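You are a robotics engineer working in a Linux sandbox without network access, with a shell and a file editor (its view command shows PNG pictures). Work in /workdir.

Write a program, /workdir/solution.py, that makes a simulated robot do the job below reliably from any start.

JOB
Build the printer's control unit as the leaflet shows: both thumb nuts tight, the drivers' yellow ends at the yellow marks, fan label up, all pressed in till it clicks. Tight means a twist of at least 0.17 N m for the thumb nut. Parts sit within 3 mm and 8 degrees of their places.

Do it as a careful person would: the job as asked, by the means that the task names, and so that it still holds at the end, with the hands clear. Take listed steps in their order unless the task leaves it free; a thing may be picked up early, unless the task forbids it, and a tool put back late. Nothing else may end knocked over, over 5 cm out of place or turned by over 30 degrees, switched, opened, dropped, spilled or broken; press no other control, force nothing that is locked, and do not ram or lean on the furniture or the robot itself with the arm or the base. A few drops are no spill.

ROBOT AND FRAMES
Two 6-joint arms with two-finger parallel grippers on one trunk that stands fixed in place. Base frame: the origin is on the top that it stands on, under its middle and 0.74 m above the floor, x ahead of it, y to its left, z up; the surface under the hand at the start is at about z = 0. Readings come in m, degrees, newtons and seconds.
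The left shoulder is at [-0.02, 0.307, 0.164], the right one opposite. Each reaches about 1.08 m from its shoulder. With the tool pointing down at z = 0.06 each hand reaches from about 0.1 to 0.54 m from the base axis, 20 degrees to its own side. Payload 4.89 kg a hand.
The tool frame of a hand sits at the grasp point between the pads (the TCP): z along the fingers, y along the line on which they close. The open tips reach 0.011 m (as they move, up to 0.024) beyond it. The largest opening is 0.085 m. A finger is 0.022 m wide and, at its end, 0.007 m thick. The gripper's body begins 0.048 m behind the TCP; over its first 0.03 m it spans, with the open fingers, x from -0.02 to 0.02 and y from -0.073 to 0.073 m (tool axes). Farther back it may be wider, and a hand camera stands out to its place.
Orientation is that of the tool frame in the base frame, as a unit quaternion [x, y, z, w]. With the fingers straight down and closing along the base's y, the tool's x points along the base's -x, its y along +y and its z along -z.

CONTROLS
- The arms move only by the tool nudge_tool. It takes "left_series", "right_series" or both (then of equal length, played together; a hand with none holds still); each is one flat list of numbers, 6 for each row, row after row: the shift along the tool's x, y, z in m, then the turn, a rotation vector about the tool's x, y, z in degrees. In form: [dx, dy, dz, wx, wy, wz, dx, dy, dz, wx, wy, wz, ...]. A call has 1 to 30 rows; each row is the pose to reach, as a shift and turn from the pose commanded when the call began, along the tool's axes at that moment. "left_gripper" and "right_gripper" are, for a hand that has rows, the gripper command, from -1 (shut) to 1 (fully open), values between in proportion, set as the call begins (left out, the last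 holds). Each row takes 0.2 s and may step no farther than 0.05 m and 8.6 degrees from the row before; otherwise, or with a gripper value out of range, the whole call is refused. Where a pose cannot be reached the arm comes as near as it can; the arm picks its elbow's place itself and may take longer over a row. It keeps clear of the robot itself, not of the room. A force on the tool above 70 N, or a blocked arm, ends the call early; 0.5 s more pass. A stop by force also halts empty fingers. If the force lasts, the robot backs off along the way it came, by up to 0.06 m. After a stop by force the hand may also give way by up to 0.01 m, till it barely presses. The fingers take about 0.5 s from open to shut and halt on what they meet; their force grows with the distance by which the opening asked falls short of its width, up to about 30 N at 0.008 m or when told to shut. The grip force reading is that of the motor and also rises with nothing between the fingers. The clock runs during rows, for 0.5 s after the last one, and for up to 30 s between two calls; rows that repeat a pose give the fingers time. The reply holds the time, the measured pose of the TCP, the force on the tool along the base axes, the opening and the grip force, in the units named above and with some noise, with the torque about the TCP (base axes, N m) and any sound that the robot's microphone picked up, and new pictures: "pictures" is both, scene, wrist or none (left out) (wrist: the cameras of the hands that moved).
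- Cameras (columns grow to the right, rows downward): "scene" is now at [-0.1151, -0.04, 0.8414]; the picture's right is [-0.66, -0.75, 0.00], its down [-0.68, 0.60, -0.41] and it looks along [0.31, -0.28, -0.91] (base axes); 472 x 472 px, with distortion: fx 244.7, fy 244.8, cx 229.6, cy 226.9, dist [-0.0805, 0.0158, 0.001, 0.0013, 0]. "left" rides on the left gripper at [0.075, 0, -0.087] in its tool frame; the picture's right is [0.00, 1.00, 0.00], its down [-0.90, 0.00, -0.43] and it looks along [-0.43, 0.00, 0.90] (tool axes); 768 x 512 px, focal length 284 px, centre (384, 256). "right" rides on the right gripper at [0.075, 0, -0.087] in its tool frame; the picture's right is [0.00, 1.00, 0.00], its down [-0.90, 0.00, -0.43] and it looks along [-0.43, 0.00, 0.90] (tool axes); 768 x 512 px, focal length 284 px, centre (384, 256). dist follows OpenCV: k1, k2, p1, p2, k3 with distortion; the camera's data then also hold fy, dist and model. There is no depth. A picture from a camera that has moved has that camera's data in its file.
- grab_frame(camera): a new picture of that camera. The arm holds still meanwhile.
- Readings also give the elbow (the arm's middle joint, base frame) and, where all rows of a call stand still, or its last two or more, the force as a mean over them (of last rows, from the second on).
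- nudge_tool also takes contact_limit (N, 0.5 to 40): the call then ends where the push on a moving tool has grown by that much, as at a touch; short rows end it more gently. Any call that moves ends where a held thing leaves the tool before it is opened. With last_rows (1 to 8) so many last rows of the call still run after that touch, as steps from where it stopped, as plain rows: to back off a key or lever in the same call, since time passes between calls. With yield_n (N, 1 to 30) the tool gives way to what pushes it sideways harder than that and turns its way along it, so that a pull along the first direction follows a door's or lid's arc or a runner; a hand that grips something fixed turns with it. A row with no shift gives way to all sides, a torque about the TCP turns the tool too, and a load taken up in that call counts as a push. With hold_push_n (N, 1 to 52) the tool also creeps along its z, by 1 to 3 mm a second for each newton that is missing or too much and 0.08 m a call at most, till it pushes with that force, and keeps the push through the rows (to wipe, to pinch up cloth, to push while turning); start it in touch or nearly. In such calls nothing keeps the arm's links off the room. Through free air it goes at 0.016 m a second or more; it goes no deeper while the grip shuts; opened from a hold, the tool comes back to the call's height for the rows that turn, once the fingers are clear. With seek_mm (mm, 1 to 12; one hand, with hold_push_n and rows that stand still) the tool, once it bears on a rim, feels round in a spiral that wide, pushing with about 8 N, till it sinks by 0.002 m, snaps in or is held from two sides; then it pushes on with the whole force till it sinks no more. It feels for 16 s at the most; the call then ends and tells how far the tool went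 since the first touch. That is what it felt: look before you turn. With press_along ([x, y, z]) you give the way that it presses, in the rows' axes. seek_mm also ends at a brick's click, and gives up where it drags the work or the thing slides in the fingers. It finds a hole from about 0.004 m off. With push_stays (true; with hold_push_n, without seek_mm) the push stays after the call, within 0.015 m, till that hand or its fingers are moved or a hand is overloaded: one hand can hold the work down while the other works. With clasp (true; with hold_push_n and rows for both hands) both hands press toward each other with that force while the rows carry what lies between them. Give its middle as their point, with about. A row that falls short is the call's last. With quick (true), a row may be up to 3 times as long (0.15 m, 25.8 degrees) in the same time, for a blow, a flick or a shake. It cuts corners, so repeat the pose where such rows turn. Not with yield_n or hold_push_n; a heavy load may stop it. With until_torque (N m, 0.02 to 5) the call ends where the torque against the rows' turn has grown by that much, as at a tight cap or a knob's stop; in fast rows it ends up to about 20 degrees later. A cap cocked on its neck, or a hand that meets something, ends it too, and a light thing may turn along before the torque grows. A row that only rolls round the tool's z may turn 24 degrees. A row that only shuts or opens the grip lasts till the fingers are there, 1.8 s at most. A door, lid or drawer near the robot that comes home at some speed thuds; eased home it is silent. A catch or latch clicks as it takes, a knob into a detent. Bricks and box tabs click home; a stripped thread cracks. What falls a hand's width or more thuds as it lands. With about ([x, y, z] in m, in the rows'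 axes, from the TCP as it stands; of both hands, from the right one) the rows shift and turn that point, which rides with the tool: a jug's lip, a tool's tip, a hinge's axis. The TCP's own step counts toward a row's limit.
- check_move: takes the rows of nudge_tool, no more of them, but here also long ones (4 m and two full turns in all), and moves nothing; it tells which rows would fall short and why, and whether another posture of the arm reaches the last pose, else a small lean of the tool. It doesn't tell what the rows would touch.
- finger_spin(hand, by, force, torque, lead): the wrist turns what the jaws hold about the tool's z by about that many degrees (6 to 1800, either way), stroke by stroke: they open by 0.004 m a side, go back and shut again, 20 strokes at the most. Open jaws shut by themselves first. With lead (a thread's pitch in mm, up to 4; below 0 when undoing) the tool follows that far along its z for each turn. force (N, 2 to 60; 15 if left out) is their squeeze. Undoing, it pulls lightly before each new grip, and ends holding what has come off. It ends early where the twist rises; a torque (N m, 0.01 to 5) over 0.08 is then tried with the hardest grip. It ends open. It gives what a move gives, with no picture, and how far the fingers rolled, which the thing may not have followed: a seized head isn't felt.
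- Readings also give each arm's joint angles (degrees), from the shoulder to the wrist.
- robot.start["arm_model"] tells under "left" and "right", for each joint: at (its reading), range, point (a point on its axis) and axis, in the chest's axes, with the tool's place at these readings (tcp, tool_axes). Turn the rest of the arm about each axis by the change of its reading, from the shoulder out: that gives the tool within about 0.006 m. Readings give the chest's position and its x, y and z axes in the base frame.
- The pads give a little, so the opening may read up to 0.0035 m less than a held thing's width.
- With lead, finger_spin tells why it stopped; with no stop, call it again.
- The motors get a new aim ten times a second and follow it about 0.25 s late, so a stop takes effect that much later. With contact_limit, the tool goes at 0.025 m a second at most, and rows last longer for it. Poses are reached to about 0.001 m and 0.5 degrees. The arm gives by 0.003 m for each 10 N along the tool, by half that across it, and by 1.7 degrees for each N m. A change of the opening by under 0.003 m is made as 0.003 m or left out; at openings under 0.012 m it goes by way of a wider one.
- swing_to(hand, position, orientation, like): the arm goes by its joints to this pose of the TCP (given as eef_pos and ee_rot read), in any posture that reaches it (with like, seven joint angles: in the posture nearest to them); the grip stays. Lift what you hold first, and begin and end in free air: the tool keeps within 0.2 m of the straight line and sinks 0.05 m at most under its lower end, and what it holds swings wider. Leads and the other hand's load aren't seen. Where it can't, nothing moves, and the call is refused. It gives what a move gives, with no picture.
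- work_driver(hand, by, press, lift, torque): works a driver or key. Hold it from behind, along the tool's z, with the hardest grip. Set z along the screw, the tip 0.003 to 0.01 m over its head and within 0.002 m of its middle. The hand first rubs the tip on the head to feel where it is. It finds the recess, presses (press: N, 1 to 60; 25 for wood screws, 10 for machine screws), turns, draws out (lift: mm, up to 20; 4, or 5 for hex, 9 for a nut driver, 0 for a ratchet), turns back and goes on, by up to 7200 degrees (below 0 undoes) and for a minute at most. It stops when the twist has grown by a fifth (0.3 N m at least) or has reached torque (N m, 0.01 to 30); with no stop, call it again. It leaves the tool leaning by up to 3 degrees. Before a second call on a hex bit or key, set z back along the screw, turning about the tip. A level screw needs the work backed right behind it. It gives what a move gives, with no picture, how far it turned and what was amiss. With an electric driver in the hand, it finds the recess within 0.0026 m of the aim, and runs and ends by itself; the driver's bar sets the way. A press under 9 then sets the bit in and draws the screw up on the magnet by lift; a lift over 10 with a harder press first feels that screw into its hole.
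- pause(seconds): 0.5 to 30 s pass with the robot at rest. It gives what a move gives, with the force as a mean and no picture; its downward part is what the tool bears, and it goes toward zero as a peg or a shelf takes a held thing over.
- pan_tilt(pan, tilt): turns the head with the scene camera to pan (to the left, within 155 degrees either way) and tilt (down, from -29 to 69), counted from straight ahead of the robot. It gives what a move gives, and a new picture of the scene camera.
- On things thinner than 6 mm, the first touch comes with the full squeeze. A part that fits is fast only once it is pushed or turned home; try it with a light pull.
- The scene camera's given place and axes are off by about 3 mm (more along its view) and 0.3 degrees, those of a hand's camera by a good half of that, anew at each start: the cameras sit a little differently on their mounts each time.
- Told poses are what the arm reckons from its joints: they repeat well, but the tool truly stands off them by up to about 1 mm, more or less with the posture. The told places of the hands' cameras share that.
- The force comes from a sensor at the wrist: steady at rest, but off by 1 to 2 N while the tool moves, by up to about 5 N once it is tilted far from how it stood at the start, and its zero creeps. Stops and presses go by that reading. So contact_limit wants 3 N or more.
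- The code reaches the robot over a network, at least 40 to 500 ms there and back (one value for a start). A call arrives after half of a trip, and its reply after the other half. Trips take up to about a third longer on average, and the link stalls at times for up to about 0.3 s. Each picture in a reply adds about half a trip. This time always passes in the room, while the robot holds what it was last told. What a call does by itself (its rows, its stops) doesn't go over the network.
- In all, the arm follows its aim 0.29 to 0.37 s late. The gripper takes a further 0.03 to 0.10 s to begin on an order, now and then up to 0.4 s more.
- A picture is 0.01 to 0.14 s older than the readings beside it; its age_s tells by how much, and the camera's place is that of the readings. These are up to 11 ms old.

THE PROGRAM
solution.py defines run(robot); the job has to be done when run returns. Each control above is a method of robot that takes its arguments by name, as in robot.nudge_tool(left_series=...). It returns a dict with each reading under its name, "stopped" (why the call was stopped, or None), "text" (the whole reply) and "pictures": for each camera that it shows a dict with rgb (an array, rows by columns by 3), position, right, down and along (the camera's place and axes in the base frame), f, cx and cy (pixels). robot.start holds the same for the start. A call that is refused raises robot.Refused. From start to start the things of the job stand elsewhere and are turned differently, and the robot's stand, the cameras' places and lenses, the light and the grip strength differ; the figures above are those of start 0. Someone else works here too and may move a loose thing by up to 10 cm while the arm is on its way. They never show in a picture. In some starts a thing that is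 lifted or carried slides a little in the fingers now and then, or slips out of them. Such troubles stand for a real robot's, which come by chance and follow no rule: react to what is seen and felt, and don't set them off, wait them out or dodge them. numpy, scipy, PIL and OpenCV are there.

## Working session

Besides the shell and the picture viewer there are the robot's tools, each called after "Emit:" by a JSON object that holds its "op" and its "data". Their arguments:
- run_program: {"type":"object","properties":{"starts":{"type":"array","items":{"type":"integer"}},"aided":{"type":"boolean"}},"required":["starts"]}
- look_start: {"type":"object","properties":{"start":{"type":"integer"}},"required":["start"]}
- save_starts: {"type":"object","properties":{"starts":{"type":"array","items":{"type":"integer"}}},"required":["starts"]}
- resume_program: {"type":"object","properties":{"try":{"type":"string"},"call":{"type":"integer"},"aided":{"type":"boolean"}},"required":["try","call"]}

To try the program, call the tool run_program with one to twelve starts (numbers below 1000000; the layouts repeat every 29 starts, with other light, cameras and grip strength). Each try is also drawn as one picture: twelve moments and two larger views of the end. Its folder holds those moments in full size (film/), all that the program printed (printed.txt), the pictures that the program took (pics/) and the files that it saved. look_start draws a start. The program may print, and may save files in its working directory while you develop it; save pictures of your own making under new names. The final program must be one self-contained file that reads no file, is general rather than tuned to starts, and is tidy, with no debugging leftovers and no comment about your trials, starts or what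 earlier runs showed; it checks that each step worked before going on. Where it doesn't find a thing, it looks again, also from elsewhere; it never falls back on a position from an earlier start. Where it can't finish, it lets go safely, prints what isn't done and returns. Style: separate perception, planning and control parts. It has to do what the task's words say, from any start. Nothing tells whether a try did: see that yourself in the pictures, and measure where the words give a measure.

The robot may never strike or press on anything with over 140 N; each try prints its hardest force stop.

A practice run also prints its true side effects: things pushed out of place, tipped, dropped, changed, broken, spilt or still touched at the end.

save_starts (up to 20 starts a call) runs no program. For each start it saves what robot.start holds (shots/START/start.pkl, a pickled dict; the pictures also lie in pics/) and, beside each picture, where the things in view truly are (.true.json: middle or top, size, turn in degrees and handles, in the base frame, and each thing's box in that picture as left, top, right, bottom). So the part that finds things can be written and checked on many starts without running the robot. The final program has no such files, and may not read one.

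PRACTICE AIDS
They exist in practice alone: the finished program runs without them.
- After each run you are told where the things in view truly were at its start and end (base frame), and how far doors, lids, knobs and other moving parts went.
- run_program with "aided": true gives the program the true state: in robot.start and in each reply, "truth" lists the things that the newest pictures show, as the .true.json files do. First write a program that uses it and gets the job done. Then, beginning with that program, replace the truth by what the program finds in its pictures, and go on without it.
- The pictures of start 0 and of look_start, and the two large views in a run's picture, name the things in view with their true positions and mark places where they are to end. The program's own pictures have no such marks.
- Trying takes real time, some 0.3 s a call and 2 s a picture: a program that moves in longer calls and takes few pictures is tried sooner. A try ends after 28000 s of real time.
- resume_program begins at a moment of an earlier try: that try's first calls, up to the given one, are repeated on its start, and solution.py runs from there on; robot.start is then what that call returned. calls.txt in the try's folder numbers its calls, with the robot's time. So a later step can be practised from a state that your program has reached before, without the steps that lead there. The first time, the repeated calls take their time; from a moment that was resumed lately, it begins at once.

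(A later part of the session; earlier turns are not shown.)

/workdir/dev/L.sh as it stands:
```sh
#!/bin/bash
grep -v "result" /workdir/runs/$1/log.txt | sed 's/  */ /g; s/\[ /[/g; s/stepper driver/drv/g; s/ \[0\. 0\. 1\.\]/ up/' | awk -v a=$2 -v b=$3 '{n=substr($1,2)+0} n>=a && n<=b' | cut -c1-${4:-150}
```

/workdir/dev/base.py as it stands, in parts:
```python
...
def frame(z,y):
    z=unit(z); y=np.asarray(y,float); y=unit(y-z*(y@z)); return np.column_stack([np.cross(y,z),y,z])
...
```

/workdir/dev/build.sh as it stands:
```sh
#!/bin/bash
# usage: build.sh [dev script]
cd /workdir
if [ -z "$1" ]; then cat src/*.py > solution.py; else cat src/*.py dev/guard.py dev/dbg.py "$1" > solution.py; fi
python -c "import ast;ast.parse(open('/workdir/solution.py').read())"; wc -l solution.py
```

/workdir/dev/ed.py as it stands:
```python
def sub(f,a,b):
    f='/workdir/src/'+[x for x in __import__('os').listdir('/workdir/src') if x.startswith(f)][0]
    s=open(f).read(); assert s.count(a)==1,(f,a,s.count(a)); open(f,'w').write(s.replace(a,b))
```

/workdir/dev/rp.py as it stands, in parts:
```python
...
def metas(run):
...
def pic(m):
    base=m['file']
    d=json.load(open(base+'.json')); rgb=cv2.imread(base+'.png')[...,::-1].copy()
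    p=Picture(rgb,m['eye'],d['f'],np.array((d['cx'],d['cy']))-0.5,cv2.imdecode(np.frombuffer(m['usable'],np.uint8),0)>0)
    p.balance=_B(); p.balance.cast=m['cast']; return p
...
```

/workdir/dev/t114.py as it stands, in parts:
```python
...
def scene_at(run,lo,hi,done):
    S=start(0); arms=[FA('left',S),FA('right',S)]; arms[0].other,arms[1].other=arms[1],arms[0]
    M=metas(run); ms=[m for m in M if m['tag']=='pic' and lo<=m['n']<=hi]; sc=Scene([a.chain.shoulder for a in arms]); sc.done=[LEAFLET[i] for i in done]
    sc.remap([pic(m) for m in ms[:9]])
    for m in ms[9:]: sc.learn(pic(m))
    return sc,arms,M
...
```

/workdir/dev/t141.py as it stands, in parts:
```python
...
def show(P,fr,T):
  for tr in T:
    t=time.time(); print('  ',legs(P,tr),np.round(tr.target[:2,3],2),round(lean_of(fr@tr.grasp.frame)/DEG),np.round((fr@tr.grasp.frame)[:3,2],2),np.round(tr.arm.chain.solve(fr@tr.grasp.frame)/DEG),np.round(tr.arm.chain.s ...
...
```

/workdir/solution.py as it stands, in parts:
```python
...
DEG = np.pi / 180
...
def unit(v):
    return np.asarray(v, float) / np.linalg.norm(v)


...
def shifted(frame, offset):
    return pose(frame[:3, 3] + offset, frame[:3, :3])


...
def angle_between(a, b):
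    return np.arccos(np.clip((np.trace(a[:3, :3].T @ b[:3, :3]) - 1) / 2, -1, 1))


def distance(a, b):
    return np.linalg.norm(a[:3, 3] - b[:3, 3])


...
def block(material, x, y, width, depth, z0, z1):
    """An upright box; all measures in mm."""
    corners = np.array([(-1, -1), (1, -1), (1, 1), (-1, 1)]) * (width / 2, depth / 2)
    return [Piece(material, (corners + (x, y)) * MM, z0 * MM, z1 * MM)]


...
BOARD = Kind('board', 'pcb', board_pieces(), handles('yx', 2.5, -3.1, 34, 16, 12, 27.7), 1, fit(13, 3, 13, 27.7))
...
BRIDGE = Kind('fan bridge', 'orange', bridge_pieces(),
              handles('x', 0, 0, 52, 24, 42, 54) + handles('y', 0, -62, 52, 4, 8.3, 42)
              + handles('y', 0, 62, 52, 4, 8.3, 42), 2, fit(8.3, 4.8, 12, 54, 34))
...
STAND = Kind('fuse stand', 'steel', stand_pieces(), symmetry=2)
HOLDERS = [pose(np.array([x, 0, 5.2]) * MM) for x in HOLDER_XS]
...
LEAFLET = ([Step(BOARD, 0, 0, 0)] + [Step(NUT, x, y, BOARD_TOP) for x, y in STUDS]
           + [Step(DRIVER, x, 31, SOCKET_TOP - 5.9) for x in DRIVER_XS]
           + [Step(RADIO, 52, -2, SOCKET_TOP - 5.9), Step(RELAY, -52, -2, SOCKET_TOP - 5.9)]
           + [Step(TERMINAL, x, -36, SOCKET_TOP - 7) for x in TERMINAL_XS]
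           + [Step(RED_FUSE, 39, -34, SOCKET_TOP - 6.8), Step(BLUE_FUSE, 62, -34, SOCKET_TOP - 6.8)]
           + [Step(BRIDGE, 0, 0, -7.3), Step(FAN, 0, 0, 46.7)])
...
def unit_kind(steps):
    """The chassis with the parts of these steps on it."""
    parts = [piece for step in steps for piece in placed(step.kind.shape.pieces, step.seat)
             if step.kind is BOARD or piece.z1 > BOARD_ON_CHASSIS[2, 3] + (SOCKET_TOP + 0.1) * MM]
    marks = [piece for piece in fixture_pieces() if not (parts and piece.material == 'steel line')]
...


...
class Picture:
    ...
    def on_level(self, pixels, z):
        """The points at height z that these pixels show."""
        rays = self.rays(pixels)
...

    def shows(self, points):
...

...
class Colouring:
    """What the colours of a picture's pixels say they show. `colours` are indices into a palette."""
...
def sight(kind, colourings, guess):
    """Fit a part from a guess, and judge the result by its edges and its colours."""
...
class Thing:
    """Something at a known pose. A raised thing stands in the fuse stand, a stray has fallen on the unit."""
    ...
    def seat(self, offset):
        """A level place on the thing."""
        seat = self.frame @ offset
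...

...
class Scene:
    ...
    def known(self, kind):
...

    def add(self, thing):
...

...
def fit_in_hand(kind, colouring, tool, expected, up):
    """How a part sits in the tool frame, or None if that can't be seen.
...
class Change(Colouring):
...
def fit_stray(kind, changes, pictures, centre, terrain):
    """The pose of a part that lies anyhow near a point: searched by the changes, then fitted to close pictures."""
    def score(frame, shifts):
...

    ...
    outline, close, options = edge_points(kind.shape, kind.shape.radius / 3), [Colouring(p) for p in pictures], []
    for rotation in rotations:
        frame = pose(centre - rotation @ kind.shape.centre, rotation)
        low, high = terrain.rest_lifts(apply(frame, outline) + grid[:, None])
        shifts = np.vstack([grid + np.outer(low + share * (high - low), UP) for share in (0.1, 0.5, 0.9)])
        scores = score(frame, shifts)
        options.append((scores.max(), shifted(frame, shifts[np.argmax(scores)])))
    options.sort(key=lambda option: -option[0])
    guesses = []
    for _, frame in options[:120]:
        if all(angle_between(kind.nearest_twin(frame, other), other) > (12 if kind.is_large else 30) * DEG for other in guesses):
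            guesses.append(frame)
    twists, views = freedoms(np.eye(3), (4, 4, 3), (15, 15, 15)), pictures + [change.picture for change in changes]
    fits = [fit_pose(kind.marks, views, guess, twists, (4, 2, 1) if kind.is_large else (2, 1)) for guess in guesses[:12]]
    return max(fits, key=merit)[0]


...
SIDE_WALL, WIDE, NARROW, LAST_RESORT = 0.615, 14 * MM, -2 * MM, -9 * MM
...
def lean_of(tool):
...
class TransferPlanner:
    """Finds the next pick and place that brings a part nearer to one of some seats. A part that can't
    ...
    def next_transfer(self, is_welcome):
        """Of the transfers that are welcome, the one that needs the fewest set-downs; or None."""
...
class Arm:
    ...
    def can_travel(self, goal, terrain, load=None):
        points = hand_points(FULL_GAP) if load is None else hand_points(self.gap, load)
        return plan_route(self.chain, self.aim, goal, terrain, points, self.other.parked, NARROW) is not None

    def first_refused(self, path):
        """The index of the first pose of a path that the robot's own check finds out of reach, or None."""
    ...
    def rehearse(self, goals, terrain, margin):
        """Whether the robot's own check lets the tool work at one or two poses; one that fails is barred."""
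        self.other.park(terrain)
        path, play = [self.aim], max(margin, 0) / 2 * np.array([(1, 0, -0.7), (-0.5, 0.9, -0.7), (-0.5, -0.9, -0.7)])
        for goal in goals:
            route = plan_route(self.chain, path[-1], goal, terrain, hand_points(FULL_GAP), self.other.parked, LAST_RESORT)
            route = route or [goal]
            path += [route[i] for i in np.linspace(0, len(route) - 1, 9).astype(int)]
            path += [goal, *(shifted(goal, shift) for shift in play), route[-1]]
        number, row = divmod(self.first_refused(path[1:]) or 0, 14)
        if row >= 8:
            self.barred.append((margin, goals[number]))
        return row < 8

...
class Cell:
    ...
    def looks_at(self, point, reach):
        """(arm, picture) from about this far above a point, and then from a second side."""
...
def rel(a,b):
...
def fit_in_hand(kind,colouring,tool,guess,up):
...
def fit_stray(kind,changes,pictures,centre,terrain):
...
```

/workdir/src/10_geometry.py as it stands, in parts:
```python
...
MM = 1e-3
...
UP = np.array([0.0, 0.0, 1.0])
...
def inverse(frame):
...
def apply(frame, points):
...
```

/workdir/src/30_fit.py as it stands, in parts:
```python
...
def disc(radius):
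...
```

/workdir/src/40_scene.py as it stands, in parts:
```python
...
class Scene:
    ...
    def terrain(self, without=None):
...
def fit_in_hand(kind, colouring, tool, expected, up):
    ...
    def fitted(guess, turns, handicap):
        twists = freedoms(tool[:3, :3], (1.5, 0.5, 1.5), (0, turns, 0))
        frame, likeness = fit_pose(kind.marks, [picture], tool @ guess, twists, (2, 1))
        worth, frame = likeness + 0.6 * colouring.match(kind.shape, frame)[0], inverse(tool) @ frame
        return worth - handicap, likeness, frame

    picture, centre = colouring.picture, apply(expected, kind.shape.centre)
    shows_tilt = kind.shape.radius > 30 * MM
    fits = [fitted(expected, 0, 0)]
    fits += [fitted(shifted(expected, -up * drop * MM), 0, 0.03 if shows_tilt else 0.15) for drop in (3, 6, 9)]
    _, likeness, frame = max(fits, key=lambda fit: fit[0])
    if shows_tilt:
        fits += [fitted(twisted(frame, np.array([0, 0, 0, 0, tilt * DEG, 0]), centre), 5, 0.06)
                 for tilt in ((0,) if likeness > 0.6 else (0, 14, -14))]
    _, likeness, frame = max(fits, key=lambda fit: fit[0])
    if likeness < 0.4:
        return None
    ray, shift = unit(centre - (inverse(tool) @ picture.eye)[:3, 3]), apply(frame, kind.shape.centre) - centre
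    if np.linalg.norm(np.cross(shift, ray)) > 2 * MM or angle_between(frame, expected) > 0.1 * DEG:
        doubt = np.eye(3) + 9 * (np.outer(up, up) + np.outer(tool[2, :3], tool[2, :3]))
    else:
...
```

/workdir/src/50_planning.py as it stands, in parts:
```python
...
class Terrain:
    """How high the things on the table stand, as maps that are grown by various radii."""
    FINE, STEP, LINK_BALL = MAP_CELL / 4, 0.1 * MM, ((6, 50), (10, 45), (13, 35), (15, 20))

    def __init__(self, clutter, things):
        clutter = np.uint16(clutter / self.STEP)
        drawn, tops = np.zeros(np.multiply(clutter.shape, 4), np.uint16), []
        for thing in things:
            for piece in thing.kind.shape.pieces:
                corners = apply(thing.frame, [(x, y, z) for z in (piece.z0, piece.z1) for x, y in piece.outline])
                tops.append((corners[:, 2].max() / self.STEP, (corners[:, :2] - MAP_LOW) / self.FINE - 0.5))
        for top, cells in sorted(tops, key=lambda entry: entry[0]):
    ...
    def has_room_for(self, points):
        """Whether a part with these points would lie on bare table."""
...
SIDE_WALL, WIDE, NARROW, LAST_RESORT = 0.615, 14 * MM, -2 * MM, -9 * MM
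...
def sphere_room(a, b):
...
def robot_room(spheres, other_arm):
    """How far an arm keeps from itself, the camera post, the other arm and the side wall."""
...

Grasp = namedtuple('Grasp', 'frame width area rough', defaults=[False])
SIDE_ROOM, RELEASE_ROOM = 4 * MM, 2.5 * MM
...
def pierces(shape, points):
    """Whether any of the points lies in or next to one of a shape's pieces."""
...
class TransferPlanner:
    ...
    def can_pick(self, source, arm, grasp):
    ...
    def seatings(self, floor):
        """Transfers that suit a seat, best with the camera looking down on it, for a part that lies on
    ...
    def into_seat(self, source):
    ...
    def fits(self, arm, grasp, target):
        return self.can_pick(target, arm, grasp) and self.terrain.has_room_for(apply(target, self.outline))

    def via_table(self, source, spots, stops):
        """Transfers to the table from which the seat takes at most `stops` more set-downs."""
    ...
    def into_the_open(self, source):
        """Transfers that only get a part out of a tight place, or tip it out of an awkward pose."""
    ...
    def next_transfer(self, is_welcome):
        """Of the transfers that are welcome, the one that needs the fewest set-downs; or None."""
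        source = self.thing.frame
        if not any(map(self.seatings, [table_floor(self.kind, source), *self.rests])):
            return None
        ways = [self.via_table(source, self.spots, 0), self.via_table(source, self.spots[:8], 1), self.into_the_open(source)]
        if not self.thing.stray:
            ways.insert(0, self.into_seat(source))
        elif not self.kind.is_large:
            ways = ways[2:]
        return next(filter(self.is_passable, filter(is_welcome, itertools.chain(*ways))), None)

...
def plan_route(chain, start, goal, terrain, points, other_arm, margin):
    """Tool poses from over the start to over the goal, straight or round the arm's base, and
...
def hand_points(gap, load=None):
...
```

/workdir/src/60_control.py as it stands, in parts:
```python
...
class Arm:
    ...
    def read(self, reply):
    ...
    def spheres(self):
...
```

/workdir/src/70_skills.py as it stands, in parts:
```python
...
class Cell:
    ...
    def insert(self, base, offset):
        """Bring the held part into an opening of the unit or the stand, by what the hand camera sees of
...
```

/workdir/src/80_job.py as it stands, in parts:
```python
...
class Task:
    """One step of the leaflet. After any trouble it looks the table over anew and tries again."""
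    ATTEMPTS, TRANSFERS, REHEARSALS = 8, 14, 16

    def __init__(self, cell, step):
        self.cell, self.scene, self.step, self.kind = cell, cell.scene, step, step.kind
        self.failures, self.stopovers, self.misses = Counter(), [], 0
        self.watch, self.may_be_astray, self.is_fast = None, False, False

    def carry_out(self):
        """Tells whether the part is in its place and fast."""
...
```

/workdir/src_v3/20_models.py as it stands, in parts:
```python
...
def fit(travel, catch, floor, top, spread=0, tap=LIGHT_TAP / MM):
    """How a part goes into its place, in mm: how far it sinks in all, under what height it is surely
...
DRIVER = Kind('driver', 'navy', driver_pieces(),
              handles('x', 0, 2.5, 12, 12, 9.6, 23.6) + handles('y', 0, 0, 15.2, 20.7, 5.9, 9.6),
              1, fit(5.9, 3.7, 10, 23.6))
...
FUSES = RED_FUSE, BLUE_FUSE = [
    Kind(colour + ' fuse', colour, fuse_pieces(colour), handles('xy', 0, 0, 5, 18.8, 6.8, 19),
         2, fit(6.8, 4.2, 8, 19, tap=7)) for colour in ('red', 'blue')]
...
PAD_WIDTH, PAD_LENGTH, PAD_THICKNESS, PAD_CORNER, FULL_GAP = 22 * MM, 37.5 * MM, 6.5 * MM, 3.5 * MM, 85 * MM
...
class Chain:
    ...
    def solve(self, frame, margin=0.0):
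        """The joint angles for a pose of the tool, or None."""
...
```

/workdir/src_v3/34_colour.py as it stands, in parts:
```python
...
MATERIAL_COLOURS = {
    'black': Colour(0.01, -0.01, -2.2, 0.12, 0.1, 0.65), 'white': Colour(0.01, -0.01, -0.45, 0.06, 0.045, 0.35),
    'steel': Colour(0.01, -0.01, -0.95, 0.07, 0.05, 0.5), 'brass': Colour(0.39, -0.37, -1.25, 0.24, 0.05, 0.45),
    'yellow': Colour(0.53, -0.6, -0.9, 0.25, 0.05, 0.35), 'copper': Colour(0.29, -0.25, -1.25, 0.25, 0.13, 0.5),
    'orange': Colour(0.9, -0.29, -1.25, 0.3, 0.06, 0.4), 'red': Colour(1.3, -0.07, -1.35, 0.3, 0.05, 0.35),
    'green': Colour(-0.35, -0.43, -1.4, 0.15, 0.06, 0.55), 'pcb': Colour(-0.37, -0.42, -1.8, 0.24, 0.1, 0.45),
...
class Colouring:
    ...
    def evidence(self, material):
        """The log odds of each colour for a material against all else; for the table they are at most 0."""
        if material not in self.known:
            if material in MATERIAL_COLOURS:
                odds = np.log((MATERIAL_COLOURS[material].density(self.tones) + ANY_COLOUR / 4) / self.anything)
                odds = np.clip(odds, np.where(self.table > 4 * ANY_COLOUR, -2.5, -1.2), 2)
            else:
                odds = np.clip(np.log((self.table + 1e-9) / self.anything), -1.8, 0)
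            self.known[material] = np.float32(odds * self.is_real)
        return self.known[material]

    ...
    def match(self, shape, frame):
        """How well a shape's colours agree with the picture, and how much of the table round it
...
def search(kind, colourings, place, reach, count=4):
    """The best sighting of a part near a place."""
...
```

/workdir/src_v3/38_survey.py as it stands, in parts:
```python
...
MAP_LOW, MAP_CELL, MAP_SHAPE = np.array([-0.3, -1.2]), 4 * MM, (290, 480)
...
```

```bash
cd /workdir; cp -r src src_v4; cat > dev/e160.py <<'E'
exec(open('/workdir/dev/ed.py').read())
sub('40','''        worth, frame = likeness + 0.6 * colouring.match(kind.shape, frame)[0], inverse(tool) @ frame
        return worth - handicap, likeness, frame
''','''        agreement = colouring.match(kind.shape, frame)[0]
        return likeness + 0.6 * agreement - handicap, likeness, agreement, inverse(tool) @ frame
''')
sub('40','''    _, likeness, frame = max(fits, key=lambda fit: fit[0])
    if shows_tilt:''','''    _, likeness, _, frame = max(fits, key=lambda fit: fit[0])
    if shows_tilt:''')
sub('40','''    _, likeness, frame = max(fits, key=lambda fit: fit[0])
    if likeness < 0.4:
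''','''    _, likeness, agreement, frame = max(fits, key=lambda fit: fit[0])
    if likeness < (0.12 if kind.is_large and agreement > 0.7 else 0.4):  # shadows outweigh a plain part's pattern
''')
sub('50','''    FINE, STEP, LINK_BALL = MAP_CELL / 4, 0.1 * MM, ((6, 50), (10, 45), (13, 35), (15, 20))
''','''    FINE, STEP = MAP_CELL / 4, 0.1 * MM
    LINK_BALL = ((6, 74), (10, 69), (13, 58), (15, 42), (17, 20))  # radius in cells, depth in mm
''')
sub('50','''        return self.can_pick(target, arm, grasp) and self.terrain.has_room_for(apply(target, self.outline))
''','''        """Whether an arm can put the part down at a place, and keep it off its own shoulder."""
        points = apply(target, self.outline)
        if not (self.can_pick(target, arm, grasp) and self.terrain.has_room_for(points)):
            return False
        return not self.kind.is_large or shoulder_room(arm.chain, target @ grasp.frame, points) > 35 * MM
''')
sub('50','''Grasp = namedtuple(''','''def shoulder_room(chain, tool, points):
    """How far the points of a load, at travelling height over this pose, keep from the arm's upper part."""
    load = np.column_stack([points + UP * 60 * MM, np.zeros(len(points))])
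    return sphere_room(chain.spheres(chain.solve(tool))[0], load)


Grasp = namedtuple(''')
sub('50','''        ways = [self.via_table(source, self.spots, 0), self.via_table(source, self.spots[:8], 1), self.into_the_open(source)]
        if not self.thing.stray:
            ways.insert(0, self.into_seat(source))
        elif not self.kind.is_large:
            ways = ways[2:]
''','''        ways = [] if self.thing.stray else [self.into_seat(source)]
        if self.kind.is_large or not self.thing.stray:
            ways += [self.via_table(source, self.spots, 0), self.via_table(source, self.spots[:8], 1)]
        if self.margin < WIDE:  # a rough grasp is the last resort
            ways.append(self.into_the_open(source))
''')
sub('80','ATTEMPTS, TRANSFERS, REHEARSALS = 8, 14, 16','ATTEMPTS, TRANSFERS, REHEARSALS = 10, 14, 16')
E
python dev/e160.py; awk 'length>120{print FILENAME":"FNR": "$0}' src/*.py; head -30 src/10_geometry.py
```

```text
src/20_models.py:130:             + block('steel supply', 107.2, 7.7, 70.5, 112.2, 4, 40) + block('white', 107.7, -20.5, 60.6, 43.2, 40, 40.05)
src/38_survey.py:29:     in_front = local[2, 0] * np.arange(MAP_SHAPE[1]) > 0.02 - local[2, 2] - local[2, 1] * np.arange(MAP_SHAPE[0])[:, None]
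src/38_survey.py:105:         patches = cv2.morphologyEx(taken * (shares > 0.4 * views), cv2.MORPH_CLOSE, disc(int(0.14 * sizes[2] / MAP_CELL)))
src/42_stray.py:38:         new, old = (odds + 0.7, np.minimum(odds, 0) - 0.5) if material in MATERIAL_COLOURS else (0 * odds - 0.7, 0 * odds)
src/42_stray.py:48:         patch = max(ndimage.value_indices(labels, ignore_value=0).values(), key=lambda cells: len(cells[0]), default=[[]])
src/42_stray.py:66:         colours = score(frame, np.zeros((1, 3)))[0] / abs(options[0][0]) + np.mean([c.match(kind.shape, frame)[0] for c in close])
src/42_stray.py:70:     rotations = [turn(2, yaw * DEG) @ tilt @ rest[:3, :3] for rest in kind.rests for tilt in tilts for yaw in range(0, 360, 10)]
src/42_stray.py:73:     grid = np.array([(x, y, 0) for x in range(-5, 6) for y in range(-5, 6)]) * (0.07 * min(kind.shape.radius, 0.05) + 0.5 * MM)
src/42_stray.py:84:         if all(angle_between(kind.nearest_twin(frame, other), other) > (12 if kind.is_large else 30) * DEG for other in guesses):
src/42_stray.py:87:     fits = [fit_pose(kind.marks, views, guess, twists, (4, 2, 1) if kind.is_large else (2, 1)) for guess in guesses[:12]]
src/50_planning.py:165:                     if all(np.min(points @ up) > level + 2 * MM for up, level in floors) and not pierces(kind.shape, points):
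src/50_planning.py:253:             barred = any(self.margin >= margin and distance(tool, other) < 12 * MM and angle_between(tool, other) < 9 * DEG
src/50_planning.py:258:                         and all(robot_room(s, arm.other.parked) > self.margin for s in (spheres, arm.chain.spheres(high)))):
src/50_planning.py:274:             levels = (fit.floor, fit.top - 6.8 * MM) if floor[0][2] > 0.99 else (fit.floor, 2 * MM) * (self.kind in FUSES)
src/60_control.py:190:             refusal = re.search(r'fall short: row (\d+)', self.robot.check_move(**{self.name + '_series': rows})['text'])
src/60_control.py:200:             route = plan_route(self.chain, path[-1], goal, terrain, hand_points(FULL_GAP), self.other.parked, LAST_RESORT)
src/60_control.py:212:         goals = [shifted(self.aim, 30 * MM * step) for step in (way, UP + outward, UP / 2 + 2 * outward, -self.aim[:3, 2])]
src/70_skills.py:266:         self.views = [(arm, inverse(base.frame) @ arm.aim, picture) for arm, picture in cell.looks_at(base.centre, 0.26)]
src/70_skills.py:275:         pictures = [] if centre is None else [picture for _, picture in self.cell.looks_at(centre, kind.viewing_distance)]
import contextlib
import functools
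import itertools
import re
from collections import Counter, namedtuple

import cv2
import numpy as np
from scipy import ndimage
from scipy.spatial.transform import Rotation

MM = 1e-3
DEG = np.pi / 180
UP = np.array([0.0, 0.0, 1.0])


# =============================================================================
# Geometry: poses are 4 x 4 matrices, lengths are metres, angles radians
# =============================================================================

def unit(v):
    return np.asarray(v, float) / np.linalg.norm(v)


def pose(position=(0, 0, 0), rotation=None):
    out = np.eye(4)
    out[:3, 3] = position
    if rotation is not None:
        out[:3, :3] = rotation
    return out
```

```bash
cd /workdir; sed -n '128,131p' src/20_models.py; sed -n '26,31p;102,107p' src/38_survey.py; sed -n '160,168p' src/50_planning.py; cat > dev/e161.py <<'E'
exec(open('/workdir/dev/ed.py').read())
sub('20',"4, 40) + block('white', 107.7","4, 40)\n             + block('white', 107.7")
sub('38','''    in_front = local[2, 0] * np.arange(MAP_SHAPE[1]) > 0.02 - local[2, 2] - local[2, 1] * np.arange(MAP_SHAPE[0])[:, None]
''','''    rows, columns = np.arange(MAP_SHAPE[0])[:, None], np.arange(MAP_SHAPE[1])
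    in_front = local[2, 0] * columns > 0.02 - local[2, 2] - local[2, 1] * rows
''')
sub('38','''        patches = cv2.morphologyEx(taken * (shares > 0.4 * views), cv2.MORPH_CLOSE, disc(int(0.14 * sizes[2] / MAP_CELL)))
''','''        bridged = disc(int(0.14 * sizes[2] / MAP_CELL))
        patches = cv2.morphologyEx(taken * (shares > 0.4 * views), cv2.MORPH_CLOSE, bridged)
''')
sub('42','''        new, old = (odds + 0.7, np.minimum(odds, 0) - 0.5) if material in MATERIAL_COLOURS else (0 * odds - 0.7, 0 * odds)
''','''        if material in MATERIAL_COLOURS:
            new, old = odds + 0.7, np.minimum(odds, 0) - 0.5
        else:
            new, old = np.full_like(odds, -0.7), np.zeros_like(odds)
''')
sub('42','''        patch = max(ndimage.value_indices(labels, ignore_value=0).values(), key=lambda cells: len(cells[0]), default=[[]])
''','''        patches = ndimage.value_indices(labels, ignore_value=0).values()
        patch = max(patches, key=lambda cells: len(cells[0]), default=[[]])
''')
sub('42','''        colours = score(frame, np.zeros((1, 3)))[0] / abs(options[0][0]) + np.mean([c.match(kind.shape, frame)[0] for c in close])
        return likeness + 0.4 * colours - 30 * max(low - MM, -high - MM, 0)
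''','''        novelty = score(frame, np.zeros((1, 3)))[0] / abs(options[0][0])
        agreement = np.mean([colouring.match(kind.shape, frame)[0] for colouring in close])
        return likeness + 0.4 * (novelty + agreement) - 30 * max(low - MM, -high - MM, 0)
''')
sub('42','''@ rest[:3, :3] for rest in kind.rests for tilt in tilts for yaw in range(0, 360, 10)]''','''@ rest[:3, :3]
                 for rest in kind.rests for tilt in tilts for yaw in range(0, 360, 10)]''')
sub('42','''    grid = np.array([(x, y, 0) for x in range(-5, 6) for y in range(-5, 6)]) * (0.07 * min(kind.shape.radius, 0.05) + 0.5 * MM)
''','''    spacing = 0.07 * min(kind.shape.radius, 0.05) + 0.5 * MM
    grid = spacing * np.array([(x, y, 0) for x in range(-5, 6) for y in range(-5, 6)])
''')
sub('42','''    guesses = []
''','''    guesses, apart, blurs = [], (12 if kind.is_large else 30) * DEG, (4, 2, 1) if kind.is_large else (2, 1)
''')
sub('42','''other) > (12 if kind.is_large else 30) * DEG for other''','''other) > apart for other''')
sub('42','''twists, (4, 2, 1) if kind.is_large else (2, 1)) for guess''','''twists, blurs) for guess''')
sub('50','''                    if all(np.min(points @ up) > level + 2 * MM for up, level in floors) and not pierces(kind.shape, points):
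''','''                    is_above = all(np.min(points @ up) > level + 2 * MM for up, level in floors)
                    if is_above and not pierces(kind.shape, points):
''')
sub('50','''            barred = any(self.margin >= margin and distance(tool, other) < 12 * MM and angle_between(tool, other) < 9 * DEG
                         for margin, other in arm.barred)
''','''            barred = any(distance(tool, other) < 12 * MM and angle_between(tool, other) < 9 * DEG
                         for margin, other in arm.barred if self.margin >= margin)
''')
sub('50','''                        and all(robot_room(s, arm.other.parked) > self.margin for s in (spheres, arm.chain.spheres(high)))):
''','''                        and robot_room(spheres, arm.other.parked) > self.margin
                        and robot_room(arm.chain.spheres(high), arm.other.parked) > self.margin):
''')
sub('50','''            levels = (fit.floor, fit.top - 6.8 * MM) if floor[0][2] > 0.99 else (fit.floor, 2 * MM) * (self.kind in FUSES)
''','''            if floor[0][2] > 0.99:
                levels = fit.floor, fit.top - 6.8 * MM
            else:
                levels = (fit.floor, 2 * MM) if self.kind in FUSES else ()
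''')
sub('60','''            refusal = re.search(r'fall short: row (\\d+)', self.robot.check_move(**{self.name + '_series': rows})['text'])
        except self.robot.Refused:
            return None
''','''            verdict = self.robot.check_move(**{self.name + '_series': rows})['text']
        except self.robot.Refused:
            return None
        refusal = re.search(r'fall short: row (\\d+)', verdict)
''')
sub('60','''        for goal in goals:
            route = plan_route(self.chain, path[-1], goal, terrain, hand_points(FULL_GAP), self.other.parked, LAST_RESORT)
            route = route or [goal]
''','''        points = hand_points(FULL_GAP)
        for goal in goals:
            route = plan_route(self.chain, path[-1], goal, terrain, points, self.other.parked, LAST_RESORT) or [goal]
''')
sub('60','''        goals = [shifted(self.aim, 30 * MM * step) for step in (way, UP + outward, UP / 2 + 2 * outward, -self.aim[:3, 2])]
''','''        steps = way, UP + outward, UP / 2 + 2 * outward, -self.aim[:3, 2]
        goals = [shifted(self.aim, 30 * MM * step) for step in steps]
''')
sub('70','''@ arm.aim, picture) for arm, picture in cell.looks_at(base.centre, 0.26)]''','''@ arm.aim, picture)
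                      for arm, picture in cell.looks_at(base.centre, 0.26)]''')
sub('70','''        pictures = [] if centre is None else [picture for _, picture in self.cell.looks_at(centre, kind.viewing_distance)]
        if not pictures:
            return None
        return Thing(kind, fit_stray(kind, changes, pictures, centre, Terrain(np.zeros(MAP_SHAPE), [base])), stray=True)
''','''        looks = [] if centre is None else self.cell.looks_at(centre, kind.viewing_distance)
        pictures, support = [picture for _, picture in looks], Terrain(np.zeros(MAP_SHAPE), [base])
        return Thing(kind, fit_stray(kind, changes, pictures, centre, support), stray=True) if pictures else None
''')
E
python dev/e161.py; awk 'length>120{print FILENAME":"FNR": "$0}' src/*.py; sed -n '/def evidence/,/^$/p' src/34_colour.py; sed -n '/^def fit_pose/,/"""$/p' src/30_fit.py | head; sed -n 20,36p src/38_survey.py; dev/build.sh; grep -n "#" solution.py | grep -v "# ====" | cut -c1-150
```

```text
def chassis_pieces():
    return (block('steel', 0, 0, 304, 144.6, 0, 4) + placed(fixture_pieces(), BOARD_ON_CHASSIS)
            + block('steel supply', 107.2, 7.7, 70.5, 112.2, 4, 40) + block('white', 107.7, -20.5, 60.6, 43.2, 40, 40.05)
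            + block('black', 107.5, -53, 58, 10, 4, 17))
    local = inverse(picture.eye)[:3] @ cells
    lens = np.array([[picture.focal, 0, picture.centre[0]], [0, picture.focal, picture.centre[1]], [0, 0, 1]])
    warped = cv2.warpPerspective(image, lens @ local, MAP_SHAPE[::-1], flags=cv2.INTER_NEAREST | cv2.WARP_INVERSE_MAP)
    in_front = local[2, 0] * np.arange(MAP_SHAPE[1]) > 0.02 - local[2, 2] - local[2, 1] * np.arange(MAP_SHAPE[0])[:, None]
    return warped * in_front

            views += onto_map(picture, np.uint8(picture.usable), LEVELS[1])
        taken = np.uint8(~self.free[:OVERHANG].all(0) & self.seen & self.stock)
        sizes, found = np.sort(kind.shape.high - kind.shape.low), []
        patches = cv2.morphologyEx(taken * (shares > 0.4 * views), cv2.MORPH_CLOSE, disc(int(0.14 * sizes[2] / MAP_CELL)))
        for mask, neck in ((taken, 2), (taken, 4), (taken, 6), (patches, 2)):
            labels, _ = ndimage.label(ndimage.binary_opening(mask, np.ones((neck, neck))))
                for position, area in positions:
                    tip = (handle.low + handle.high) / 2
                    tip[[1 - handle.axis, 2]] = position
                    frame = pose(tip - approach * fingertip_reach(width), axes_from(approach, flip * closing))
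                    points = apply(frame, body)
                    if all(np.min(points @ up) > level + 2 * MM for up, level in floors) and not pierces(kind.shape, points):
                        found.append(Grasp(frame, width, area))
                        break
    if kind is NUT and found and floors[0][0][2] > 0.99:
    def evidence(self, material):
        """The log odds of each colour for a material against all else; for the table they are at most 0."""
        if material not in self.known:
            if material in MATERIAL_COLOURS:
                odds = np.log((MATERIAL_COLOURS[material].density(self.tones) + ANY_COLOUR / 4) / self.anything)
                odds = np.clip(odds, np.where(self.table > 4 * ANY_COLOUR, -2.5, -1.2), 2)
            else:
                odds = np.clip(np.log((self.table + 1e-9) / self.anything), -1.8, 0)
            self.known[material] = np.float32(odds * self.is_real)
        return self.known[material]

def fit_pose(shape, pictures, guess, twists, reductions=(2, 1), rounds=6):
    """Move a shape along the given twists till its edges lie on those in the pictures.

    Returns the pose and its likeness.
    """
    return np.float32(np.interp(MAP_POINTS[..., 0], (0.48, 0.66, 0.685, 0.69), (0.07, 0.27, 0.27, WALL_HEIGHT)))


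def onto_map(picture, image, z):
    """An image of a picture's size, as it falls on the map at height z; zero outside the view."""
    cells = np.array([[0, MAP_CELL, MAP_POINTS[0, 0, 0]], [MAP_CELL, 0, MAP_POINTS[0, 0, 1]], [0, 0, z], [0, 0, 1]])
    local = inverse(picture.eye)[:3] @ cells
    lens = np.array([[picture.focal, 0, picture.centre[0]], [0, picture.focal, picture.centre[1]], [0, 0, 1]])
    warped = cv2.warpPerspective(image, lens @ local, MAP_SHAPE[::-1], flags=cv2.INTER_NEAREST | cv2.WARP_INVERSE_MAP)
    rows, columns = np.arange(MAP_SHAPE[0])[:, None], np.arange(MAP_SHAPE[1])
    in_front = local[2, 0] * columns > 0.02 - local[2, 2] - local[2, 1] * rows
    return warped * in_front


def at_all_levels(picture, mask):
    return np.array([onto_map(picture, np.uint8(mask), z) for z in LEVELS]) > 0

2495 solution.py
18:# Geometry: poses are 4 x 4 matrices, lengths are metres, angles radians
146:# The kit: shapes (mm, origin under the middle), handles and places
406:# The robot: gripper geometry and arm kinematics
549:# Perception: pictures, drawing shapes into them and fitting their poses
831:# Perception: colours, and searching for parts by them
1007:# Perception: a map of the table and of the parts on it
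1284:    if likeness < (0.12 if kind.is_large and agreement > 0.7 else 0.4):  # shadows outweigh a plain part's pattern
1296:# Perception: a part that has fallen on the unit
1391:# Planning: free space, grasps, transfers and routes
1397:    LINK_BALL = ((6, 74), (10, 69), (13, 58), (15, 42), (17, 20))  # radius in cells, depth in mm
1764:        if self.margin < WIDE:  # a rough grasp is the last resort
1860:# Control: moving the arms and reading their sensors
1892:    GIVE = np.array([0.2, 0.2, 0.39]) * MM  # for each newton along the tool's axes
2075:# Control: looking, picking, placing and fastening
2242:        if thing.stray:  # what resists a light pull is left in its place
2275:            if base.kind is STAND:  # the fingers hide much of it
2353:# The job: the leaflet's steps, one after the other
```

```bash
cd /workdir; cat > dev/t154.py <<'E'
exec(open('/workdir/dev/t114.py').read())
for run,n in (('029_start283',559),('029_start287',559),('029_start286',539),('029_start286',506)):
    m=[m for m in metas(run) if m['tag']=='hand' and m['n']==n][0]; f=fit_in_hand(BRIDGE,Colouring(pic(m)),m['tool'],m['expected'],m['up']); print(run,n,f is not None and rel(m['expected'],f))
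sc,arms,M=scene_at('029_start286',513,530,list(range(15)))
th=sc.known(BRIDGE)[0]; t=time.time()
P=TransferPlanner(arms,sc,th,[sc.unit.seat(LEAFLET[15].seat)],WIDE); tr=P.next_transfer(bool)
print(th.centre,tr and (tr.arm.name,tr.target[:3,3],shoulder_room(tr.arm.chain,tr.target@tr.grasp.frame,apply(tr.target,P.outline))),time.time()-t)
for run,lo,hi,done,ns in (('029_start280',518,533,13,(514,600)),('029_start280',182,196,4,(170,)),('029_start281',1,14,8,(282,)),('029_start281',1,14,4,(146,147))):
  sc,arms,M=scene_at(run,lo,hi,list(range(done)) if lo>1 else [])
  sc.loose=[t for t in sc.loose if t.kind is not BOARD]; sc.done=list(LEAFLET[:done]); sc.unit.kind=unit_kind(sc.done)
  for m in [m for m in M if m['tag']=='see' and m['n'] in ns]:
    th=Thing(KINDS[m['kind']],m['frame']); sc.add(th)
    seats=[sc.known(STAND)[0].seat(h) for h in HOLDERS] if th.kind in FUSES else [sc.unit.seat(next(s for s in LEAFLET if s.kind is th.kind).seat)]
    for mg in (WIDE,NARROW):
        P=TransferPlanner(arms,sc,th,seats,mg); t=time.time(); tr=P.next_transfer(bool)
        print(run,m['n'],m['kind'],mg,tr and (tr.arm.name,tr.grasp.rough,round(tr.grasp.width*1e3,1),round(lean_of(th.frame@tr.grasp.frame)/DEG)),round(time.time()-t,1))
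        if tr: break
E
python dev/t154.py > /tmp/t154.out 2>&1 &
python - <<'E'
import ast,builtins,symtable,re
src=open('/workdir/solution.py').read(); top=symtable.symtable(src,'s','exec'); defined={s.get_name() for s in top.get_symbols() if s.is_assigned() or s.is_imported() or s.is_namespace()}
def walk(t):
    for s in t.get_symbols():
        if s.is_global() and s.is_referenced() and s.get_name() not in defined and not hasattr(builtins,s.get_name()): print('undefined',s.get_name(),t.get_name())
    for c in t.get_children(): walk(c)
walk(top)
tree=ast.parse(src); names=set(defined)|{n.name for n in ast.walk(tree) if isinstance(n,ast.FunctionDef)}|{n.attr for n in ast.walk(tree) if isinstance(n,ast.Attribute) and isinstance(n.ctx,ast.Store)}
print('unused',[n for n in names if len(re.findall(r'\b'+n+r'\b',src))<2])
E
cat dev/t131.py | cut -c1-200; wait; cat /tmp/t154.out
```

```text
unused ['on_level', 'run', 'KIT']
exec(open('/workdir/dev/st.py').read())
import multiprocessing as mp
if len(sys.argv)>1: exec(open(sys.argv[1]).read())
def one(i):
    c=C[i]; T=c['true']; t=time.time()
    kind,ch,cl=load(c); centre=centre_of_change(kind,ch); f=None
    if centre is not None:
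        base=Thing(unit_kind([LEAFLET[j] for j in c['steps']]),c['unit'])
        f=fit_stray(kind,ch,cl,centre,Terrain(np.zeros(MAP_SHAPE),[base])) if fit_stray.__code__.co_argcount>4 else fit_stray(kind,ch,cl,centre)
    e=None if T is None or f is None else np.round((apply(f,kind.shape.centre)-T['centre'])*1e3,1)
    tilt=None if f is None else round(np.degrees(np.arccos(f[2,2])))
    bad=(T is None)!=(f is None) or (e is not None and (np.linalg.norm(e)>4.5 or abs(tilt-T['tilt'])>25))
    return i,bad,(i,c['run'][-3:],c['kind'],len(cl),T and (np.round(T['centre'],3),T['tilt']),e,tilt,None if centre is None or T is None else np.round((centre-T['centre'])*1e3))
with mp.Pool(2) as p: R=p.map(one,range(len(C)),1)
for i,bad,r in R:
    if bad: print(*r)
print(sum(b for _,b,_ in R),'bad of',len(R))
029_start283 559 [ 0.1 -0.1 -0.1] [ 0. -0. -0.]
029_start287 559 [-0.2 -0.2  0.1] [ 0.  0. -0.]
029_start286 539 [ 0.8 -0.4 -1.3] [ 0.  0. -0.]
029_start286 506 False
[ 0.125 -0.727  0.026] ('right', array([ 0.13, -0.65,  0.  ]), np.float64(0.048599667901988094)) 1.124499797821045
029_start280 514 red fuse 0.014 None 0.3
029_start280 514 red fuse -0.002 ('left', True, np.float64(25.2), 0) 0.2
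029_start280 600 blue fuse 0.014 None 0.2
029_start280 600 blue fuse -0.002 ('right', False, np.float64(18.8), 45) 0.2
029_start280 170 driver 0.014 None 0.7
029_start280 170 driver -0.002 None 0.0
029_start281 282 radio 0.014 None 1.6
029_start281 282 radio -0.002 ('left', True, np.float64(24.5), 0) 1.1
029_start281 147 driver 0.014 None 0.1
029_start281 147 driver -0.002 None 0.1
```

```bash
cd /workdir; grep -n "on_level" -B1 -A6 src/*.py | head -24; grep -n "KIT" src/*.py dev/*.py | head -5; sed -i "s/next(s for s in LEAFLET if s.kind is th.kind).seat/next(s for s in LEAFLET[done:] if s.kind is th.kind).seat/; /^for run,n in/,+1d" dev/t154.py; python dev/t154.py > /tmp/t154.out 2>&1 &
sed -i 's/R=p.map(one,range(len(C)),1)/R=p.map(one,range(0,len(C),int(os.environ.get("STEP",1))),1)/; s/mp.Pool(2)/mp.Pool(1)/' dev/t131.py; STEP=17 timeout 100 python dev/t131.py; wait; cat /tmp/t154.out
```

```text
src/30_fit.py-45-
src/30_fit.py:46:    def on_level(self, pixels, z):
src/30_fit.py-47-        """The points at height z that these pixels show."""
src/30_fit.py-48-        rays = self.rays(pixels)
src/30_fit.py-49-        return self.eye[:3, 3] + rays * (z - self.eye[2, 3]) / np.minimum(rays[..., 2:], -1e-3)
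src/30_fit.py-50-
src/30_fit.py-51-    def shows(self, points):
src/30_fit.py-52-        pixels = np.round(self.project(points)).astype(int)
src/20_models.py:252:KIT = [step.kind for step in LEAFLET]
dev/keep_solution.py:386:KIT = [step.kind for step in LEAFLET]
dev/t44.py:5:    for kind in dict.fromkeys(KIT):
dev/t44.py:11:            if n<KIT.count(kind) and (good or (d>0.03 and c.worth>(1.6 if kind is DRIVER else 1.95))): n+=1; things.append((kind.name,c.frame)); s+=f'U{c.worth:.1f} ' if not good else '' if 'F' not in s else f'T{c.worth:.1f} '
dev/t44.py:12:            elif n<KIT.count(kind): s+=f'F{c.worth:.1f}({near["name"] if d<0.03 else np.round(ctr[:2],2)}) '
0 bad of 4
[ 0.125 -0.727  0.026] ('right', array([ 0.13, -0.65,  0.  ]), np.float64(0.048599667901988094)) 1.2379028797149658
029_start280 514 red fuse 0.014 None 0.4
029_start280 514 red fuse -0.002 ('left', True, np.float64(25.2), 0) 0.5
029_start280 600 blue fuse 0.014 None 0.5
029_start280 600 blue fuse -0.002 ('right', False, np.float64(18.8), 45) 0.3
029_start280 170 driver 0.014 None 1.3
029_start280 170 driver -0.002 None 0.2
029_start281 282 radio 0.014 None 1.4
029_start281 282 radio -0.002 ('left', True, np.float64(24.5), 0) 0.8
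029_start281 147 driver 0.014 ('right', False, np.float64(20.7), 62) 0.9
```

```bash
cd /workdir; dev/L.sh 029_start280 150 235 150 | grep -E "plan|see|examine"; cat > dev/t155.py <<'E'
exec(open('/workdir/dev/t114.py').read())
sc,arms,M=scene_at('029_start280',182,196,list(range(4)))
ms=[m for m in M if m['tag']=='see' and 196<m['n']<215 and m['kind']=='driver']
new=Terrain.LINK_BALL
for m in ms[:3]:
    th=Thing(DRIVER,m['frame']); sc.add(th)
    for lb in (new,((6,50),(10,45),(13,35),(15,20))):
        Terrain.LINK_BALL=lb
        for mg in (WIDE,NARROW):
            P=TransferPlanner(arms,sc,th,[sc.unit.seat(LEAFLET[4].seat)],mg); t=time.time(); tr=P.next_transfer(bool)
            print(m['n'],th.centre,lb[0],mg,tr and (tr.arm.name,tr.grasp.rough,round(lean_of(th.frame@tr.grasp.frame)/DEG),round(lean_of(tr.target@tr.grasp.frame)/DEG)),round(time.time()-t,1))
            if tr: break
    sc.loose.remove(th)
E
python dev/t155.py
```

```text
[155 822s] examine driver L0.68 A0.40 B1.00 OK [0.3977 -0.7486 0.0073] [0.99 0. -0.12] [-0. 0.1 -0.3] [1.8 0. -0.2] [('drv', [-0.7, 0.6, -0.3], 97)]
[155 822s] plan driver right table lean 0 0 w 20.7 area 52 [0.3983 -0.7581] 0.9s
[158 831s] see driver L0.81 A0.54 B1.00 OK [0.3974 -0.7491 0.0073] [0.99 0. -0.12] [0. 0.3 0.4] [-0.3 0. 0. ] [('drv', [-0.4, 1.1, -0.3], 97)]
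[167 851s] plan driver right table lean 41 56 w 20.7 area 26 [0.3983 -0.77 ] 0.3s
[170 855s] see driver L0.74 A0.52 B1.00 OK [0.3992 -0.77 0.0073] [0.99 -0. -0.12] [0. -0.9 0.3] [-0.2 0. 0. ] [('drv', [-0.2, 1.0, -0.3], 97)]
[204 957s] examine driver L0.76 A0.60 B1.00 OK [0.3983 -0.7699 0.0073] [0.99 0. -0.12] [0. -0. 0.] [0. -0. -0.] [('drv', [-0.3, 0.9, -0.3], 97)]
[204 957s] plan driver right table lean 41 56 w 20.7 area 26 [0.398 -0.7697] 0.4s
[206 962s] see driver L0.83 A0.51 B1.00 OK [0.3983 -0.77 0.0073] [0.99 0. -0.12] [0. -0.1 0.1] [-0.5 0. 0.1] [('drv', [-0.3, 1.0, -0.3], 97)]
[216 988s] plan driver right final lean 0 0 w 12.0 area 154 [0.2873 -0.5313] 0.3s
[220 997s] see driver L0.74 A0.24 B1.00 OK [0.3982 -0.7697 0.0118] up [-0.2 0. 0. ] [0. 0. -0.] [('drv', [-0.2, 0.7, 0.3], 0)]
204 [ 0.398 -0.77   0.007] (6, 74) 0.014 None 1.0
204 [ 0.398 -0.77   0.007] (6, 74) -0.002 None 0.2
204 [ 0.398 -0.77   0.007] (6, 50) 0.014 None 0.1
204 [ 0.398 -0.77   0.007] (6, 50) -0.002 None 0.1
206 [ 0.398 -0.77   0.007] (6, 74) 0.014 None 0.1
206 [ 0.398 -0.77   0.007] (6, 74) -0.002 None 0.1
206 [ 0.398 -0.77   0.007] (6, 50) 0.014 None 0.1
206 [ 0.398 -0.77   0.007] (6, 50) -0.002 None 0.1
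```

```bash
cd /workdir; dev/L.sh 029_start280 0 210 60 | grep -c "====="; sed -i "s/182,196,list(range(4))/182,204,list(range(5))/; s/LEAFLET\[4\]/LEAFLET[5]/; s/ms\[:3\]/ms[:1]/" dev/t155.py; cat >> dev/t155.py <<'E'
print(sc.unit.frame[:3,3],sc.unit.seat(LEAFLET[5].seat)[:3,3],len(P.spots),[len(P.seatings(f)) for f in P.rests])
E
python dev/t155.py
```

```text
6
204 [ 0.398 -0.77   0.007] (6, 74) 0.014 ('right', False, 41, 56) 1.4
204 [ 0.398 -0.77   0.007] (6, 50) 0.014 ('right', False, 41, 56) 0.4
[ 0.254 -0.585 -0.001] [ 0.287 -0.531  0.017] 15 [12, 0, 0, 0, 0, 0]
```

```bash
cd /workdir; cat > dev/e162.py <<'E'
exec(open('/workdir/dev/ed.py').read())
sub('30','''    def on_level(self, pixels, z):
        """The points at height z that these pixels show."""
        rays = self.rays(pixels)
        return self.eye[:3, 3] + rays * (z - self.eye[2, 3]) / np.minimum(rays[..., 2:], -1e-3)

''','')
sub('20','KIT = [step.kind for step in LEAFLET]\n','')
E
python dev/e162.py; dev/build.sh; head -3 src/*.py | head -12; python -c "
import importlib.util,sys
s=importlib.util.spec_from_file_location('sol','solution.py');m=importlib.util.module_from_spec(s);s.loader.exec_module(m);print('ok',m.__doc__)"; grep -n "truth\|open(\|pickle" solution.py; cp solution.py dev/final_c.py; pgrep -fa "dev/t"
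```

```text
2489 solution.py
==> src/10_geometry.py <==
import contextlib
import functools
import itertools

==> src/20_models.py <==


# =============================================================================

==> src/30_fit.py <==

ok None
1714:    def into_the_open(self, source):
1759:            ways.append(self.into_the_open(source))
2459:            self.reopen('is not in its seat')
2470:            self.reopen('does not go home')
2476:    def reopen(self, reason):
```

```bash
cd /workdir; cat > src/00_head.py <<'E'
"""Build the printer's control unit with two arms, step by step as its leaflet shows.

Perception fits models of the parts to the pictures of the hand cameras and keeps a height map of the
table. Planning chooses the arm, the grasp, any set-downs in between and the routes. Control carries
the parts, feels them into their openings and checks each step by grip, force, sound and sight.
"""
E
dev/build.sh; python -c "
import importlib.util,sys
s=importlib.util.spec_from_file_location('sol','solution.py');m=importlib.util.module_from_spec(s);s.loader.exec_module(m);print('ok',m.run)"; cp solution.py dev/final_c.py; tail -12 solution.py
```

```text
2495 solution.py
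ok <function run at 0x7f602d0ed8a0>
        self.may_be_astray = True
        raise Trouble(f'the {self.kind.name} {reason}')


def run(robot):
    cell = Cell(robot)
    undone = list(itertools.dropwhile(lambda step: Task(cell, step).carry_out(), LEAFLET))
    try:
        cell.free_hands()
    except Trouble as trouble:
        print(f'The hands may not be clear: {trouble}')
    print('Not done: ' + ', '.join(step.kind.name for step in undone) if undone else 'The control unit is built.')
```

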